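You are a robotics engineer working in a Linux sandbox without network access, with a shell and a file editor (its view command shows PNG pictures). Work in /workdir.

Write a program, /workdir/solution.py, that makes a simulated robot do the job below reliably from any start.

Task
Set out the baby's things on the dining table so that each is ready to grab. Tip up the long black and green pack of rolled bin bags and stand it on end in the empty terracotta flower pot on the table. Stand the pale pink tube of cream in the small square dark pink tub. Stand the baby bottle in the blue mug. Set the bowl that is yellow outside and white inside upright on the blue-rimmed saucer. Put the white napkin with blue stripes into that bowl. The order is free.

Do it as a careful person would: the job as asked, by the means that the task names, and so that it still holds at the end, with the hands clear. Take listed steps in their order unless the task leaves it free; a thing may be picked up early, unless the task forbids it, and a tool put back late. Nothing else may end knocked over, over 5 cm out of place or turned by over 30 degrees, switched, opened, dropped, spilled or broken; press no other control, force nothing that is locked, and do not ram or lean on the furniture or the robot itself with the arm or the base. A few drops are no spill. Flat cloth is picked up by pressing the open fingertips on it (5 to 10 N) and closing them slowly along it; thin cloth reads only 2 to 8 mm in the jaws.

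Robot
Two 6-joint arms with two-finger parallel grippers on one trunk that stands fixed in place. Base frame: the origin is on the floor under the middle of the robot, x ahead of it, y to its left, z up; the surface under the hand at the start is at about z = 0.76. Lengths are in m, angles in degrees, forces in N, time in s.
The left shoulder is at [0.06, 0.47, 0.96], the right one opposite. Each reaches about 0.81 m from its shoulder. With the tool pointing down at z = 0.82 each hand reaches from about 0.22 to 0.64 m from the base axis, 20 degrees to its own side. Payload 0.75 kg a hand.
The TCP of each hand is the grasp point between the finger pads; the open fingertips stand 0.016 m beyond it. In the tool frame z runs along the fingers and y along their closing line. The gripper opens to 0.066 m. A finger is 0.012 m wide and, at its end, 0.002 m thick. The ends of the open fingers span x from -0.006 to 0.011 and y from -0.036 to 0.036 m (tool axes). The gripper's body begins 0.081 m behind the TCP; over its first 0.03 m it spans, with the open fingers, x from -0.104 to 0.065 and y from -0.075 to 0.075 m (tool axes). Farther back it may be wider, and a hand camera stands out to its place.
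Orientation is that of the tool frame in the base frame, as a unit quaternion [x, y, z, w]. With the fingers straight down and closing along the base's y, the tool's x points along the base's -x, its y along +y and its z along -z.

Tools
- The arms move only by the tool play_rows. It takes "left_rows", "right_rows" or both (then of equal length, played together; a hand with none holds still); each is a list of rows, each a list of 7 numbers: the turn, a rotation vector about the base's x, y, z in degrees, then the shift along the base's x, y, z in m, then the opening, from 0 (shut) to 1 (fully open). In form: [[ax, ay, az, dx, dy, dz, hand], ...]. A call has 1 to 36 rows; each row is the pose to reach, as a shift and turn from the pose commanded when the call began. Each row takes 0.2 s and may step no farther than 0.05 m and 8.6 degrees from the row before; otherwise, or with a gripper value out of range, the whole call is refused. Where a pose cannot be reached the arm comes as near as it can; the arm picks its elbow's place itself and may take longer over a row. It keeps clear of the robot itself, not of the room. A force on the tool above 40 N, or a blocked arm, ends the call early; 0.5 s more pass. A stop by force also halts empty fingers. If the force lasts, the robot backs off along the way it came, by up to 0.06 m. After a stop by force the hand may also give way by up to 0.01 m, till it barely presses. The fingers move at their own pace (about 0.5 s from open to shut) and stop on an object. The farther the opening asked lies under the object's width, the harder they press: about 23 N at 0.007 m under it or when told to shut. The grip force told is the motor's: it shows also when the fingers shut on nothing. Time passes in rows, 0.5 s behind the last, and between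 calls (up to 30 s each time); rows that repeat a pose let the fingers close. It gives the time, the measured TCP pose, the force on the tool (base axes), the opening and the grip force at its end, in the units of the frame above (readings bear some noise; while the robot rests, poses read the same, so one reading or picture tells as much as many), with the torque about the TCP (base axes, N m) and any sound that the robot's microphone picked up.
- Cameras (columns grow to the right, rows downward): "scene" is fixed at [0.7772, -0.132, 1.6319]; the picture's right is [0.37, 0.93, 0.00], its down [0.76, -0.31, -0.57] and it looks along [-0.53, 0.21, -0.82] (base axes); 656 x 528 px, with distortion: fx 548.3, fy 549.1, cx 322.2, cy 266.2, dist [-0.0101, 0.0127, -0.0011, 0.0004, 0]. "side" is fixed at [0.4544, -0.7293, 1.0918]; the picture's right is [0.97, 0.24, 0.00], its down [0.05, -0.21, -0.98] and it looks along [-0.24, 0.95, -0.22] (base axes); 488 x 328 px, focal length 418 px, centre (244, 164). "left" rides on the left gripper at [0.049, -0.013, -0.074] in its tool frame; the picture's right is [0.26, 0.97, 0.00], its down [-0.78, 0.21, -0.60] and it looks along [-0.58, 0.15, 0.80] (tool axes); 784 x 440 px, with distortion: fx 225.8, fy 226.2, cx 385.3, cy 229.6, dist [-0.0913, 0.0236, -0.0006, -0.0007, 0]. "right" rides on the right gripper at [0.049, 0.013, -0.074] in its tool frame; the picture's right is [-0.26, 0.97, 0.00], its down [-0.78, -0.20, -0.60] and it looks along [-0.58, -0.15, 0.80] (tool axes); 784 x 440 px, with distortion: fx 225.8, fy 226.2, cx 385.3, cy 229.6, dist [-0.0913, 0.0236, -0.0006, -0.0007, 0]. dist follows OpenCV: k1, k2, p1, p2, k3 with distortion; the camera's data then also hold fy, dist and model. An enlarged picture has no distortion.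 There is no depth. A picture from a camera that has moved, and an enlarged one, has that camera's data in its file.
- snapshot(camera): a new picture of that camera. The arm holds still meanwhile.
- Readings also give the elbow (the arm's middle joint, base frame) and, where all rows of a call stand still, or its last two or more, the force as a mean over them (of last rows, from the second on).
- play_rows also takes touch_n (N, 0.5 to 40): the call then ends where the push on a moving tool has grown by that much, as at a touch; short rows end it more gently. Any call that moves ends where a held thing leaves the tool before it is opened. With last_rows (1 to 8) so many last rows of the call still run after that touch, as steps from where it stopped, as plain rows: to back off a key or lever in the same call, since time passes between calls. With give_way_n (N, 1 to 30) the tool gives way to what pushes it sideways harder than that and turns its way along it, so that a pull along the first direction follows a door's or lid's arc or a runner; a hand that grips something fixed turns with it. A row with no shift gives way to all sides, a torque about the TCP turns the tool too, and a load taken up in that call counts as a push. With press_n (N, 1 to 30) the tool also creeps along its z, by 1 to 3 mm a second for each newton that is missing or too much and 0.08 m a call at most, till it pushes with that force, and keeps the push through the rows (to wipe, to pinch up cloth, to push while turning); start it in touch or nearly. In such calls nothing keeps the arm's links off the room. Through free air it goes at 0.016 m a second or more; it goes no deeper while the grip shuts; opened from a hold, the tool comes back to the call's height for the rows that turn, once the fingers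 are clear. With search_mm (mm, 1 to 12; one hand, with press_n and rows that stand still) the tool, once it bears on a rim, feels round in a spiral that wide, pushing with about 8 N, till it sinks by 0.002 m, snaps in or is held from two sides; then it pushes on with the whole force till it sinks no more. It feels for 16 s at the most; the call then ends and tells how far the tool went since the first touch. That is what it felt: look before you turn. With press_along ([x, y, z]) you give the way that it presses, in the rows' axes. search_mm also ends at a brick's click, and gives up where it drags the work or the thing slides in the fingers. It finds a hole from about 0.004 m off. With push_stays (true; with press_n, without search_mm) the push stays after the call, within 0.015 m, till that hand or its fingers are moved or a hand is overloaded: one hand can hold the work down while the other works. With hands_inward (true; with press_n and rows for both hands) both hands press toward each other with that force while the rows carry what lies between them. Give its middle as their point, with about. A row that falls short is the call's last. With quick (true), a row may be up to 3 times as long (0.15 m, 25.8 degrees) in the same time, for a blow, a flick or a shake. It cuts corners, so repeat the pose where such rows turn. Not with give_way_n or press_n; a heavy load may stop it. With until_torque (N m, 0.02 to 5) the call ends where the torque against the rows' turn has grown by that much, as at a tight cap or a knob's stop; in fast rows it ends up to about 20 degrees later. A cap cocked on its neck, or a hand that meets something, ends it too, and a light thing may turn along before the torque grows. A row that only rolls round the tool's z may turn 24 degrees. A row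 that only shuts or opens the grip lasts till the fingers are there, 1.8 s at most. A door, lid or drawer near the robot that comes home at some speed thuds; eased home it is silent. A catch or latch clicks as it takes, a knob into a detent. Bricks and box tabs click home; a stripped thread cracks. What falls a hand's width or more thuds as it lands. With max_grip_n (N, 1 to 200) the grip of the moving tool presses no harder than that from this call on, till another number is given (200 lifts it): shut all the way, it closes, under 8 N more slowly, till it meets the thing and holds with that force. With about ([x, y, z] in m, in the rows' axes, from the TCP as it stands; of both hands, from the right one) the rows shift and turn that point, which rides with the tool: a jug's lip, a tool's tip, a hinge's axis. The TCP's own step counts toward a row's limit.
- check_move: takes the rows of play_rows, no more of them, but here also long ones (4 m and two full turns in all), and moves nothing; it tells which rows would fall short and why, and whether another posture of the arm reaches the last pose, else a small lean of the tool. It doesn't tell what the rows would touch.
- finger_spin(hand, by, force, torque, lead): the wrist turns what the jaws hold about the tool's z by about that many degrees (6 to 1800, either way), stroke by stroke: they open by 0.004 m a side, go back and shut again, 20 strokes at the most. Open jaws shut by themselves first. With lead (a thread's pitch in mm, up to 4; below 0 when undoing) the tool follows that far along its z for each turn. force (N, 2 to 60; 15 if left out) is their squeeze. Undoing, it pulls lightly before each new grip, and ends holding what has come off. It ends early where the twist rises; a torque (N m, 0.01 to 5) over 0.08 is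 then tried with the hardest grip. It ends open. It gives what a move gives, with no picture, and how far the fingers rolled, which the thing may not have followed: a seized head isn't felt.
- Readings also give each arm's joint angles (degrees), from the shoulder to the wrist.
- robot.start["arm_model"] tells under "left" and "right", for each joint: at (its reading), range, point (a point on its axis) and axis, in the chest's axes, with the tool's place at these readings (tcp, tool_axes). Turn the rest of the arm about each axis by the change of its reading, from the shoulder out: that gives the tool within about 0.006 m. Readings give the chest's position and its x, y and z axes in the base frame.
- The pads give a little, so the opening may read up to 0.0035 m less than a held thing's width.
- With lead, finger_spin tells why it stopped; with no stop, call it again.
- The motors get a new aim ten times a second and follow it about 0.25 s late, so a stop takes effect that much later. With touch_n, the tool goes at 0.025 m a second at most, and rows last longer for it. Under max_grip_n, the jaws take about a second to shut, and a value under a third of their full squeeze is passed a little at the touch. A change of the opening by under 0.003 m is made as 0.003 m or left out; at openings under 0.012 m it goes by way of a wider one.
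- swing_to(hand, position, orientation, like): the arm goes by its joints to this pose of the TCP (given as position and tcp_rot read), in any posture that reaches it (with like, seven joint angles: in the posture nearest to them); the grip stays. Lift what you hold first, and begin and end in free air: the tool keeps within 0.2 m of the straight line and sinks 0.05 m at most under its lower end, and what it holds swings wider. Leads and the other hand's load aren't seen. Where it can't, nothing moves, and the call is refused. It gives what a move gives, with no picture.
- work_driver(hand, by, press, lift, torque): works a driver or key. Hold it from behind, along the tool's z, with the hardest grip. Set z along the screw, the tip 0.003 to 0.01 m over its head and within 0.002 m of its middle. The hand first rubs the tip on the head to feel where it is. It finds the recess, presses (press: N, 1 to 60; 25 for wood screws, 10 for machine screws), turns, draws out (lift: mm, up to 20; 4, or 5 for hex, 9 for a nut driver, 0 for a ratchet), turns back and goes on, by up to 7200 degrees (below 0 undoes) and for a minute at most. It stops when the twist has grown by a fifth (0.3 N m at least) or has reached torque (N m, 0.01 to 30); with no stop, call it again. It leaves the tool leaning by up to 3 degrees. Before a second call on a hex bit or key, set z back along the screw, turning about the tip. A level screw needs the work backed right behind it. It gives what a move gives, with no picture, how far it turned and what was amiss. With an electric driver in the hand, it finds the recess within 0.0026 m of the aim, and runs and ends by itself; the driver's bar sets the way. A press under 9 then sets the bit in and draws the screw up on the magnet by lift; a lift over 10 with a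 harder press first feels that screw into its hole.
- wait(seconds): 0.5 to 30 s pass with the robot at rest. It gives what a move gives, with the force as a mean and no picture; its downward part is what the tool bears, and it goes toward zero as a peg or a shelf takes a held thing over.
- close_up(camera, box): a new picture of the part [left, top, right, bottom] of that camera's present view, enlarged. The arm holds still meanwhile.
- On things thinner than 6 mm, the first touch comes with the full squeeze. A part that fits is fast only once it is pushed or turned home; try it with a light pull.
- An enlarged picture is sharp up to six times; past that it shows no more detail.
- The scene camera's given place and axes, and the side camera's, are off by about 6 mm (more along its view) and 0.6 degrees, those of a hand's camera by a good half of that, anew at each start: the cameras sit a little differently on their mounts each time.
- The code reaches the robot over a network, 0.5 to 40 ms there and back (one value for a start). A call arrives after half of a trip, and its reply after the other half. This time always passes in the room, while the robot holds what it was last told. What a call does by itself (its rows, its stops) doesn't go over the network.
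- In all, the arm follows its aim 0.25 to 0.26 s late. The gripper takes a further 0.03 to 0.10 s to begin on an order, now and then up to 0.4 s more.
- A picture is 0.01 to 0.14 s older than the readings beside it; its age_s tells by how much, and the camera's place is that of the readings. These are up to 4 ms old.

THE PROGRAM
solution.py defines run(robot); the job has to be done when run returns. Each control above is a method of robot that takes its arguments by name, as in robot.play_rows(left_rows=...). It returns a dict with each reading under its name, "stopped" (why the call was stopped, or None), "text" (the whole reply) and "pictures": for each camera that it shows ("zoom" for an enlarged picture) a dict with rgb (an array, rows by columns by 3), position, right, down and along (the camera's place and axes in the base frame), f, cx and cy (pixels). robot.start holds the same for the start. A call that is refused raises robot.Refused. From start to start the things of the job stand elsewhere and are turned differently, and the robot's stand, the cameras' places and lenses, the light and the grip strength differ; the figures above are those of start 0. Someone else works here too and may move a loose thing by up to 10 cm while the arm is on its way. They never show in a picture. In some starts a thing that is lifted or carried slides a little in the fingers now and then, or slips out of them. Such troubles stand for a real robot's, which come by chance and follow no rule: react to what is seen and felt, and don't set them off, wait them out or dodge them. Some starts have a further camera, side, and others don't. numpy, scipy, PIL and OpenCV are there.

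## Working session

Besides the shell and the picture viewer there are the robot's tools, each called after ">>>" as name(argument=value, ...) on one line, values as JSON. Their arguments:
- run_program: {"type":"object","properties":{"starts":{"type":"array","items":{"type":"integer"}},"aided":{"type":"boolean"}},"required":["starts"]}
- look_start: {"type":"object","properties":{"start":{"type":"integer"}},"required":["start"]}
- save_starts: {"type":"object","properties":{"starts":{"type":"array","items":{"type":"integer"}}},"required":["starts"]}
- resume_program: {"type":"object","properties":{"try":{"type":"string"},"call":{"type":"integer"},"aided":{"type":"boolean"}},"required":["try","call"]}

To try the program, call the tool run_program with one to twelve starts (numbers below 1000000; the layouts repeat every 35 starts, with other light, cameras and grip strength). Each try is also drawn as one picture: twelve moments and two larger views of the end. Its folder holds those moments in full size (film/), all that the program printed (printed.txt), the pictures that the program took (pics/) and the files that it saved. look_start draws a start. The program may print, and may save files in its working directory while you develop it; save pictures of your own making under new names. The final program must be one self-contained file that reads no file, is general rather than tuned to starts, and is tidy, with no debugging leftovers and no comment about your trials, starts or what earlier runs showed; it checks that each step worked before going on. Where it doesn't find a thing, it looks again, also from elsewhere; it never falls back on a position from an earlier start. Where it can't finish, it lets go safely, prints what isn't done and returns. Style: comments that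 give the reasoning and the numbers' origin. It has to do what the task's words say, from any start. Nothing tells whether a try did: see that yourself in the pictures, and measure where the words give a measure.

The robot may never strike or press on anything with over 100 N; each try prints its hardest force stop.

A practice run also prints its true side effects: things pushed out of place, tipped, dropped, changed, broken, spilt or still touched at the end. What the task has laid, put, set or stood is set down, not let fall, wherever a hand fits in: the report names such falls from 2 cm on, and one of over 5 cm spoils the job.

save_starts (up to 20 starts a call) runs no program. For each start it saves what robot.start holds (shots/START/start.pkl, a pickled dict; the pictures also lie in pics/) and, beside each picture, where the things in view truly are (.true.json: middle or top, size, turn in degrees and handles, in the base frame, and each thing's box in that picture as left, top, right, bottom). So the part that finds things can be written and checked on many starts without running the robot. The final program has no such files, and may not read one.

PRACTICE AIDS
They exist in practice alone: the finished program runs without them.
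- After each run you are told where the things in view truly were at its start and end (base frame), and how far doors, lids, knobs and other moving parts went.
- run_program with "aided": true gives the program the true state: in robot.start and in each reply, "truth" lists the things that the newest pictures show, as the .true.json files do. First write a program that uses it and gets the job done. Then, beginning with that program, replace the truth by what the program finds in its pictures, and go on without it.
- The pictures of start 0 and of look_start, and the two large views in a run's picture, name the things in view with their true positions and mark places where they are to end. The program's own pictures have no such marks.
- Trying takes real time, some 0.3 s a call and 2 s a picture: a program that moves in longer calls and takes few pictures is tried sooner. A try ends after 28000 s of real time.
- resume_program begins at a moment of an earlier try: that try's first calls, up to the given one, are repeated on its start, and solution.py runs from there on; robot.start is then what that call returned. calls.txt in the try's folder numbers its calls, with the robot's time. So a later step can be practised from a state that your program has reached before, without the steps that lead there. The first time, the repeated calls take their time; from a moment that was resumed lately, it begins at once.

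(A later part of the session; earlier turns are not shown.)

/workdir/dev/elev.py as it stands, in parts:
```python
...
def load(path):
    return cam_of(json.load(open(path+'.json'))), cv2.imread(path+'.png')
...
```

View /tmp/b.png

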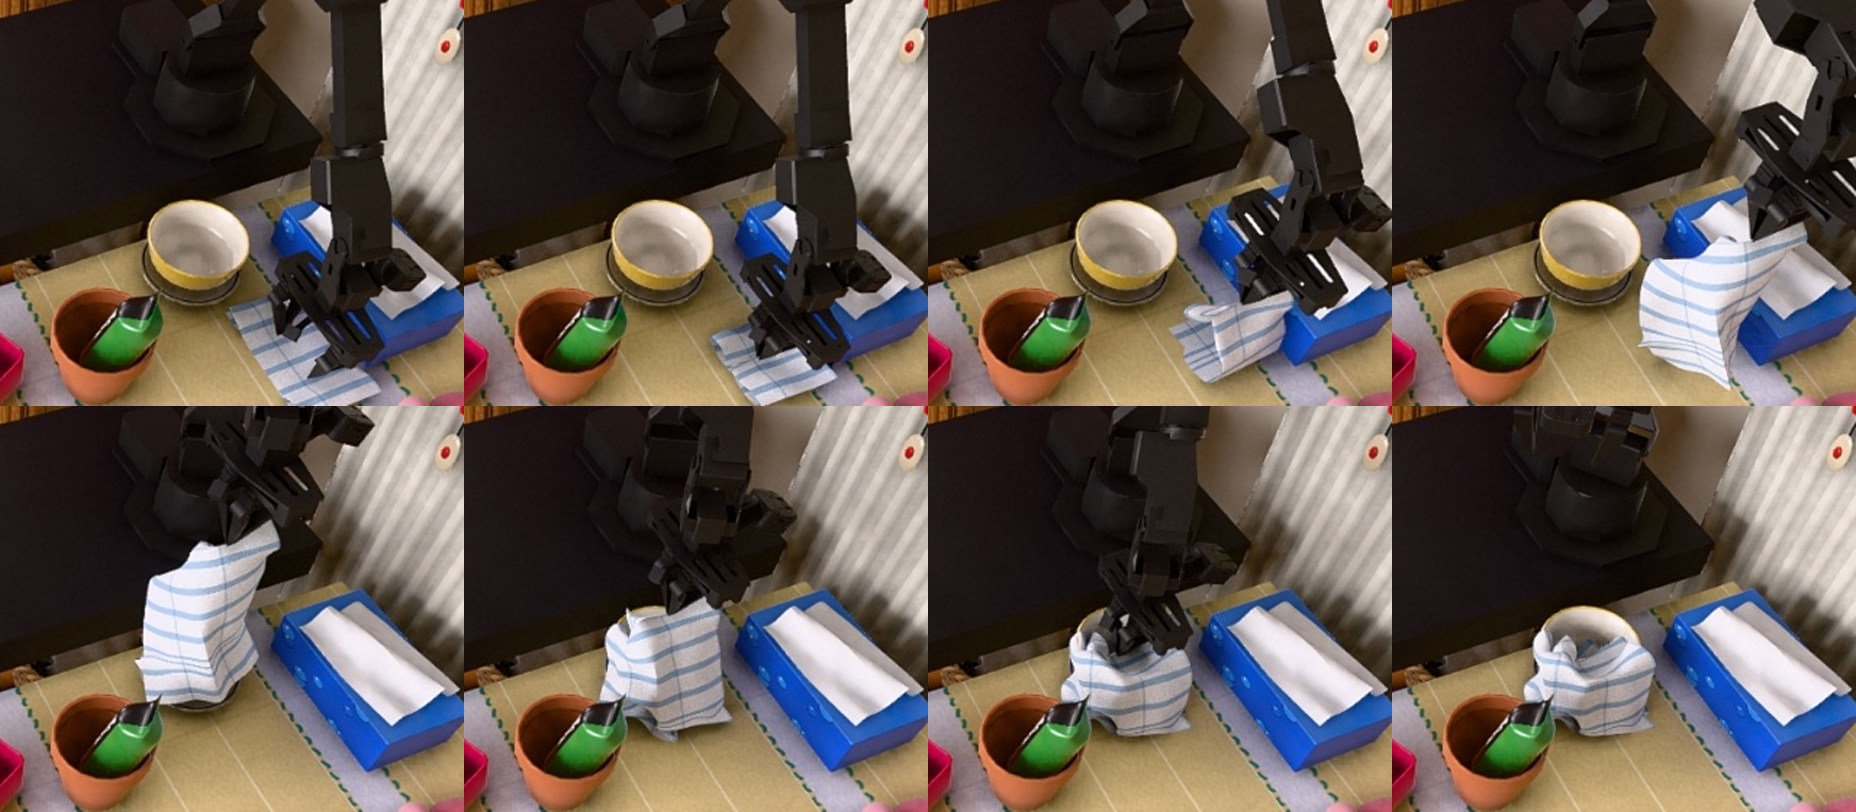

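View /tmp/a.png

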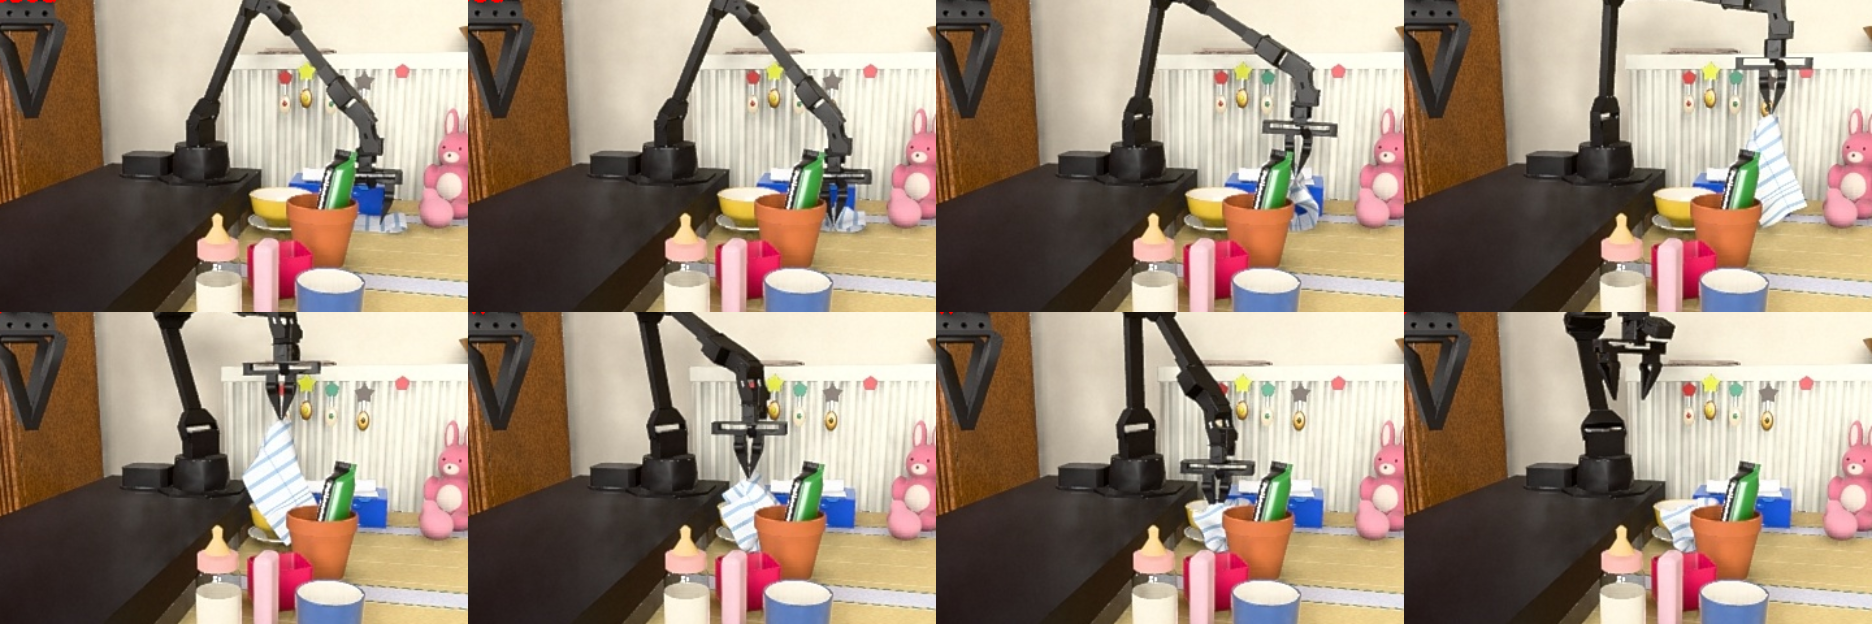

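View /tmp/c.png

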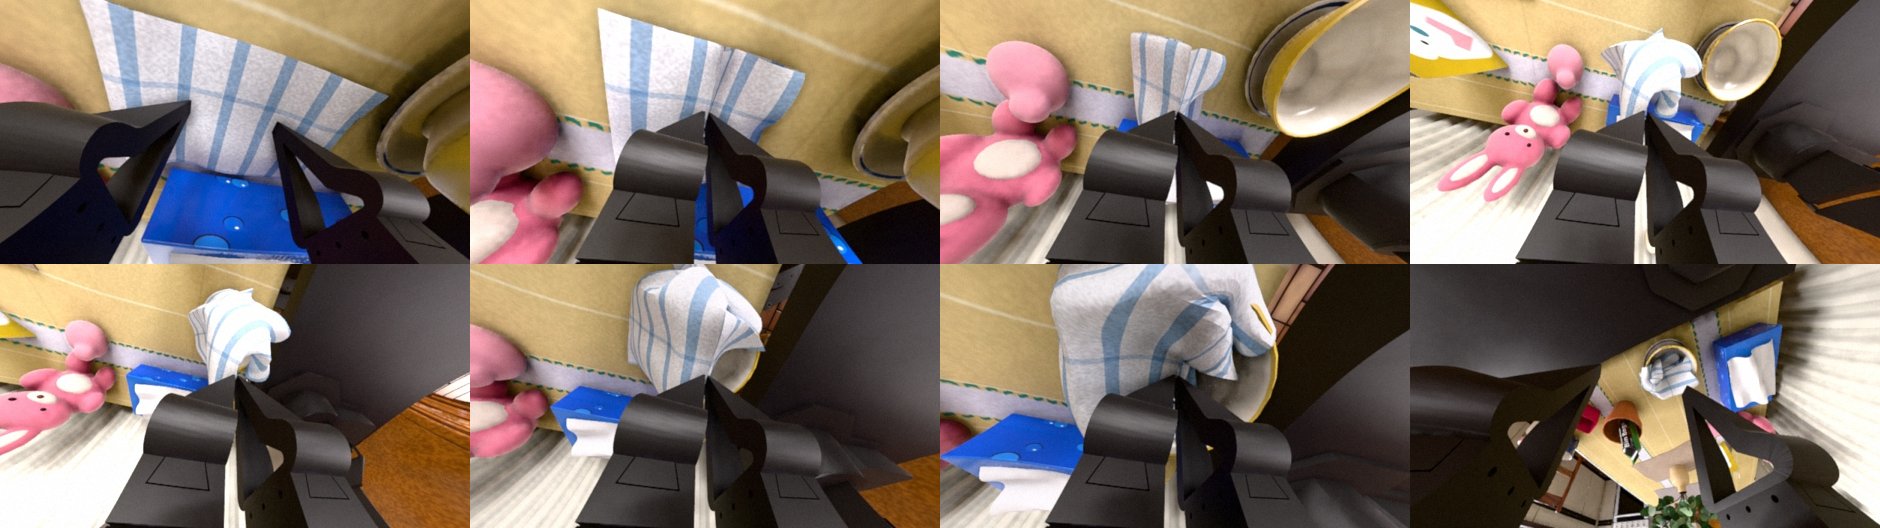

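```bash
cd /workdir && sed -n 100,125p runs/010_start0/calls.txt | cut -c1-200; cat dev/debug.py; cat src/e_world.py; cat shots/0/pics/*scene*.true.json | python3 -c "
import sys,json
d=json.load(sys.stdin)
for t in (d if isinstance(d,list) else d.get('things',d)):
    if 'napkin' in str(t): print(t)"
```

```text
100 126.5 s play_rows
101 128.1 s play_rows
102 129.8 s play_rows
103 131.9 s play_rows
104 131.9 s snapshot
105 132.0 s snapshot
106 132.0 s snapshot
107 140.4 s play_rows
108 140.5 s snapshot
109 140.5 s snapshot
110 140.5 s snapshot
111 143.7 s play_rows
112 144.8 s play_rows
113 147.3 s play_rows
114 147.3 s snapshot
115 147.3 s snapshot
116 147.4 s snapshot
117 156.7 s play_rows
118 156.7 s snapshot
119 156.8 s snapshot
120 156.8 s snapshot
121 159.7 s play_rows
122 159.8 s snapshot
123 159.8 s snapshot
124 159.8 s snapshot
125 162.9 s play_rows


# ======================= development wrapper (not part of the final program)
import pickle as _pk, traceback as _tb, time as _time
np.set_printoptions(precision=1, suppress=True, linewidth=200)
_NAMES={'roll of bin bags':'pack','flower pot':'pot','hand cream tube':'tube','sponge caddy':'tub','baby bottle':'bottle','tea mug':'mug','breakfast bowl':'bowl','saucer':'saucer','tissue box':'tissue box','napkin':'napkin'}
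_L=open('log.txt','w',buffering=1); _D={'truth':{}, 'n':0, 't':0, 'moves':[], 'looks':0, 'calls':0}
def _log(*a): print('%5.1f #%d'%(_D['t'],_D['calls']),*a,file=_L)
class _Spy:
    def __init__(s,r): s.r=r; s.start=r.start; s.Refused=r.Refused; s._t(r.start)
    def _t(s,o):
        _D['t']=o.get('t',_D['t'])
        for t in o.get('truth',[]) or []:
            if t['name'] in _NAMES: _D['truth'][_NAMES[t['name']]]=dict(t,n=_D['looks'])
    def __getattr__(s,k):
        f=getattr(s.r,k)
        def g(**kw):
            _D['calls']+=1; t0=_time.time(); o=f(**kw); s._t(o); _D.setdefault('real',{}).setdefault(k+kw.get('camera',''),[]).append(_time.time()-t0)
            if k=='play_rows' and (o['stopped'] or any('short' in x for x in o) or 'sound' in o['text'].lower() or 'press_n' in kw): _log('REPLY',o['text'].replace('\n',' | ')[:(900 if 'press_n' in kw else 330)])
            return o
        return g
def _mid(t): return t.pose.apply(np.array([0,0,HEIGHT[t.name]/2]))
def _draw(view,things):
    im=np.clip(view.rgb[...,::-1]*(0.6+0.4*view.free[...,None]),0,255).astype(np.uint8).copy()
    for t in traces([view],things,things):
        off,fits=t.match(3)
        for u,o,f,sc in zip(t.uv,off,fits,t.scale):
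            cv2.circle(im,tuple((u*16).astype(int).tolist()),16,(0,255,0) if f>.3 and abs(o)<1.3+.8*sc else (0,0,255),-1,cv2.LINE_AA,4)
    return im
_look=World.look
def _look2(self,arm,*a,**k):
    _D['looks']+=1; before=arm.pose; st={n:(t.pose,t.carrier and t.carrier.name) for n,t in self.things.items()}
    _look(self,arm,*a,**k); views=self.views
    s=before.step_to(arm.pose); txt=''
    ref=[]
    for n,t in self.things.items():
        T=_D['truth'].get(n)
        if T and 'centre' in T and T['n']==_D['looks']:
            c=np.array(T['centre'],float)
            if n=='mug': c[:2]-=.0143*np.array([np.cos(np.radians(T['yaw'])),np.sin(np.radians(T['yaw']))])
            ref.append((n,_mid(t)-c,T))
    m=np.median([r[1] for r in ref],0)*[1,1,0] if ref else 0
    for n,e,T in ref:
        t=self.things[n]
        if t.carrier or np.linalg.norm((e-m)[:2])>.003: txt+=' | %s%s err %s tilt %.0f/%s z %.3f'%(n,'*' if t.carrier else '',(e-m)*1000,np.degrees(np.arccos(min(1,abs(t.pose.R[2,2])))),T.get('tilt'),T['centre'][2])
    for n,t in self.things.items():
        if t.carrier: txt+=' sup %s %.2f/%d'%((n,)+support(views,t,self.all()))
    _log('look',_D['looks'],arm.name,'hand by',np.degrees(s[:3]),s[3:]*1000,'shift',np.round(m*1000,0),txt)
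    ims=[_draw(v,self.all()) for v in views]; H=max(i.shape[0] for i in ims)
    cv2.imwrite('look%03d.jpg'%_D['looks'],np.hstack([np.pad(i,((0,H-i.shape[0]),(0,0),(0,0))) for i in ims]),[1,80])
World.look=_look2
_survey=World.survey
def _survey2(self):
    _survey(self); views=self.views
    _log('survey',' '.join('%s %.2f'%(n,merit(views,t,self.all())) for n,t in self.things.items()),'MISSING' if self.missing() else '',self.missing() or '')
    ims=[_draw(v,self.all()) for v in views]; H=max(i.shape[0] for i in ims)
    cv2.imwrite('look000.jpg',np.hstack([np.pad(i,((0,H-i.shape[0]),(0,0),(0,0))) for i in ims]),[1,80])
World.survey=_survey2
_seek=World.seek
def _seek2(self,name,views):
    old=self.things.get(name); m=old and merit(views,old,self.all()); old=old and _mid(old); t0=_time.process_time(); r=_seek(self,name,views)
    if old is not None: _log('seek',name,'%.2f'%m,'%.1fs'%(_time.process_time()-t0),*(('->%.2f'%merit(views,self.things[name],self.all()),'by',(_mid(self.things[name])-old)*1000,'tilt %.0f'%np.degrees(np.arccos(min(1,abs(self.things[name].pose.R[2,2]))))) if r else ('kept',)))
    elif not r or _D['looks']: _log('seek',name,'found' if r else 'not found',r and _mid(self.things[name])*1000)
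    return r
World.seek=_seek2
_follow=Arm.follow
def _follow2(self,path,pace,*a,**k):
    q0,l0=self.q.copy(),self.lead.copy()
    try: return _follow(self,path,pace,*a,**k)
    finally:
        s=path[-1].step_to(self.pose); want=joints(path[-1],self.name)-self.offset
        _D['moves'].append((self.name,q0,l0,want,self.lead.copy(),self.q.copy(),self.width))
        _log('  move',self.name,'to',path[-1].p*1000,'tilt %.0f'%np.degrees(np.arccos(-path[-1].R[2,2].clip(-1,1))),'len %.0f'%(1000*np.linalg.norm(np.diff(path.p,axis=0),axis=1).sum()),'top %.0f'%(1000*path.p[:,2].max()),'err',np.degrees(s[:3]),s[3:]*1000,'w %.1f'%(self.width*1000))
Arm.follow=_follow2
_sw=Arm.set_width
def _sw2(self,width,*a,**k):
    p=self.pose; r=_sw(self,width,*a,**k); _log('  width %.0f -> %.1f'%(width*1000,self.width*1000),'force',r[self.name+'_grasp_force'],'hand moved',(self.pose.p-p.p)*1000); return r
Arm.set_width=_sw2
_pm=plan_move
def plan_move(thing,*a,**k):
    p=_pm(thing,*a,**k); _log('PLAN',thing.name,p.side,'cost %.1f'%p.cost,p.side and (p.grasp(thing).R[:,2]*100,p.taken.p*1000,p.held.R[:,2]*100,p.width)); return p
_pr=plan_route
def plan_route(*a,**k):
    r=_pr(*a,**k)
    if r[0]>15: _log('  route cost %.1f'%r[0])
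    return r
_run=run
def run(robot):
    t0=_time.time()
    try: _run(_Spy(robot))
    except Exception: _log(_tb.format_exc()); print(_tb.format_exc()[-600:])
    _pk.dump(_D,open('dbg.pkl','wb')); _log('END real %.0f s'%(_time.time()-t0),{k:(len(v),round(sum(v))) for k,v in _D.get('real',{}).items()})


# ------------------------------------------------------------ what is where

# Things in the order in which they are sought: those of a colour of their own first.
PLAIN, OTHERS = ["pot", "tub", "tissue box", "mug", "tube", "bottle"], ["saucer", "bowl", "pack"]
# How far from its holder's middle (m) and how far from upright (degrees) a thing can be when it is in.
PLAY = {"tube": (0.035, 25), "bottle": (0.015, 14), "pack": (0.035, 28), "bowl": (0.014, 9)}
FOUND, SURE = 0.33, 0.62        # merits; wrong places stay under the first, clear views reach the second


def swung(thing):
    """Poses that a held thing can take by swinging about the closing line and sliding down."""
    swing, slide = grid(np.arange(-60, 61, 5), [0, 0.008, 0.016, 0.024])
    poses = thing.carrier.pose * Pose(R=turn("y", swing)) * thing.place
    return poses.backed(slide * np.sign(thing.pose.R[2, 2]))


def in_holder(name, holder):
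    """Poses of a thing that stands or leans in its holder, whichever way it is turned."""
    lean, toward, yaw = grid({"pack": [0, 10, 20], "tube": [0, 15], "bottle": [0, 6], "bowl": [0]}[name],
                             np.arange(0, 360, 45), np.arange(0, SYMMETRY.get(name, 1), 30))
    keep = (lean > 0) | (toward == 0)
    return (holder.pose * Pose(JOBS[name][1] * UP, turn("z", toward) @ turn("y", lean) @ turn("z", yaw - toward)))[keep]


class World:
    """The poses of all things, cameras and hands, kept up to date from pictures."""

    def __init__(self, robot):
        self.robot, self.things, self.views = robot, {}, []
        self.moves = 0          # counts the times that a thing turned out to be elsewhere
        pictures = robot.start["pictures"]
        self.arms = {side: Arm(robot, side) for side in SHOULDER}
        self.cameras = [Body(camera_pose(pictures[name]), name) for name in ("scene", "side") if name in pictures]
        # The task sheet's figures for the cameras; for the joints, what adds up to its 2 to 6 degrees.
        self.doubt = Doubt({camera: np.diag(np.r_[np.radians([0.6] * 3), 0.005, 0.005, 0.01] ** 2) for camera in self.cameras})
        for arm in self.arms.values():
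            self.doubt.reset(arm, np.diag(np.radians([1.5, 2, 2.5, 3, 3.5, 2.5]) ** 2))
            self.seat_camera(arm, pictures[arm.name])

    def all(self, *but):
        return [thing for name, thing in self.things.items() if name not in but]

    def missing(self):
        return [name for name in PLAIN + OTHERS if name not in self.things]

    @staticmethod
    def seat_camera(arm, picture):
        """Find how the hand's camera truly sits, from the fingertips in its picture."""
        view, tips = View(picture, Body(arm.pose), arm.mount), Body(arm.pose, "fingers")
        fit([view], [tips], [tips], Doubt({tips: tips.spread(0.35, 3.5)}), (5, 3, 2, 1))
        arm.mount = tips.pose.inv() * view.pose

    def view(self, body):
        picture = self.robot.snapshot(camera=body.name)["pictures"][body.name]
        view = View(picture, body, body.mount if isinstance(body, Arm) else Pose())
        for arm in self.arms.values():
            for points in map(arm.pose.apply, fingers(arm.width)) if arm is body else arm.pieces():
                view.cover(points, 7 if arm is body else 3)
        return view

    def survey(self):
        """The first look: find what is plain to see from above, then line up each further camera on that."""
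        views = self.views = [self.view(body) for body in self.cameras + list(self.arms.values())]
        for name in PLAIN:
            self.seek(name, views[:1])
        for count in range(2, len(views) + 1):
            newest = views[count - 1]
            fit(views[:count], self.all(), self.all(), self.doubt, (20, 12, 6), {newest.body: aim(newest, self.all())})
        for arm in self.arms.values():
            arm.travelled = np.zeros(6)
        self.review(PLAIN)

    def look(self, arm, *watched):
        """Correct all poses from new pictures of the fixed cameras and of this hand's.

        The watched things are those that the hand is about to meet: they are checked more strictly."""
        for each in self.arms.values():     # the joints' offsets change with the posture
            self.doubt.widen(each, np.diag((np.radians(0.1) + 0.025 * np.minimum(each.travelled, 0.8)) ** 2))
            each.travelled = np.zeros(6)
        for thing in self.all():
            self.doubt.widen(thing, thing.leeway(3 if thing.carrier is arm or thing.name in watched else 0.7))
        self.views = [self.view(body) for body in self.cameras + [arm]]
        fit(self.views, self.all(), self.all(), self.doubt, (22, 14, 8, 4, 2))
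        self.review(watched)

    def review(self, watched):
        """Seek anew what is still missing, or does not show where it should."""
        changed = False
        for name in PLAIN + OTHERS:
            if name in self.things:
                shown = np.array([support([view], self.things[name], self.all()) for view in self.views])
                share, total = shown[shown[:, 1] > 5].T
                if not len(share) or (np.average(share, weights=total) > 0.6 if name in watched else share.max() > 0.45):
                    continue
            changed |= self.seek(name, self.views)
        if changed:
            fit(self.views, self.all(), self.all(), self.doubt, (10, 5, 2))

    def whereabouts(self, name, views):
        """The ways in which a thing can be placed, the likeliest first: each a carrier and some poses."""
        thing, holder = self.things.get(name), self.things.get(JOBS[name][0]) if name in JOBS else None
        if thing and isinstance(thing.carrier, Arm):
            yield thing.carrier, [rough_fit(name, swung(thing)[part::4], np.zeros((1, 3)), views)[1] for part in range(4)]
            return
        if thing:
            yield thing.carrier, [thing.pose]
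        if thing and thing.carrier:
            yield holder, [rough_fit(name, in_holder(name, holder), square(0.02), views)[1]]
        for near in [thing.pose.apply(HEIGHT[name] / 2 * UP), None] if thing else [None]:
            for lying in [name == "pack"] + [True] * (name in ("tube", "bottle") and len(views) > 1):
                yield None, on_table(name, views, lying, near)
        if holder and not thing:
            yield holder, [rough_fit(name, in_holder(name, holder), square(0.02), views)[1]]

    def seek(self, name, views):
        """Search for a thing, and take it to be where it fits clearly better than at its old place."""
        old = merit(views, self.things[name], self.all()) if name in self.things else 0
        score, found = max(FOUND, old + 0.06), None
        for carrier, poses in self.whereabouts(name, views):
            score, found = max((score, found), best_of(name, poses, carrier, views, self.all(name)), key=lambda pair: pair[0])
            if found and score > SURE:
                break
        if found:
            thing = self.things.setdefault(name, found)
            self.moves += thing is found or apart(thing.pose, found.pose) > 0.01
            thing.carrier, thing.place = found.carrier, found.place
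            self.doubt.reset(thing, thing.leeway(6 if thing.carrier else 25))
        return found is not None

    def seated(self, name):
        """Whether the thing stands in (or on) its holder: foot down, near the middle, and steep enough."""
        holder, height, _ = JOBS[name]
        if name not in self.things or holder not in self.things or isinstance(self.things[name].carrier, Arm):
            return False
        foot = self.things[holder].pose.inv() * min(footings(self.things[name]), key=lambda end: end.p[2])
        off, lean = PLAY[name]
        return np.hypot(*foot.p[:2]) < off and foot.p[2] < height + 0.012 and foot.R[2, 2] > np.cos(np.radians(lean))

    def stripes(self, height, hidden_by):
        """Points of a level plane where the newest pictures show thin blue lines on white."""
        points = np.stack(np.meshgrid(np.arange(0.19, 0.72, 0.002), np.arange(-0.3, 0.6, 0.002), height), -1)[:, :, 0]
        found = np.zeros(points.shape[:2], bool)
        for view in self.views:
            if view.pose.R[2, 2] > -0.45:       # seen from the side the lines run together
                continue
            masked = copy.copy(view)
            masked.free = view.free.copy()
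            for thing in hidden_by:
                for part in SHAPES[thing.name]:
                    masked.cover(thing.pose.apply(part.points), 3)
            uv = view.project(points)
            tone = sample(view.tone, uv)
            # A stripe is 5 mm wide and lowers both colour ratios; the tablecloth's green stitches only the first.
            ground = cv2.morphologyEx(tone[..., :2], cv2.MORPH_CLOSE, np.ones((8, 8)))
            white = (abs(ground - [0.04, 0.0]) < [0.12, 0.16]).all(2) & (tone[..., 2] > -1.1)
            line = white & (ground - tone[..., :2] > [0.07, 0.035]).all(2) & (tone[..., :2].max(2) < 0)
            line &= sample(masked.free, uv) > 0.99
            _, pieces, sizes, _ = cv2.connectedComponentsWithStats(line.astype(np.uint8))
            found |= line & (sizes[pieces, cv2.CC_STAT_AREA] >= 20)
        return points, found

    def napkin(self):
        """Points all over the napkin where it lies on the table; none if it is not seen there."""
        points, found = self.stripes(TABLE + 0.004, self.all())
        cloth = cv2.morphologyEx(found.astype(np.uint8), cv2.MORPH_CLOSE, np.ones((21, 21)))    # stripes are 31 mm apart
        count, patches = cv2.connectedComponents(cv2.morphologyEx(cloth, cv2.MORPH_OPEN, np.ones((7, 7))))
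        sizes = np.bincount(patches[found & (patches > 0)], minlength=count)
        return points[(patches == sizes.argmax()) & (sizes.max() > 100)]        # one stripe covers about 130 cells
{'name': 'napkin', 'centre': [0.431, 0.421, 0.762], 'corners': [[0.524, 0.36, 0.77], [0.524, 0.47, 0.771], [0.347, 0.47, 0.761], [0.347, 0.36, 0.761]], 'top_z': 0.776, 'own_corners': [[0.347, 0.47, 0.76], [0.347, 0.47, 0.761], [0.346, 0.469, 0.761], [0.347, 0.47, 0.761]], 'lies_open': 0.28, 'box': [485, 258, 593, 351]}
```

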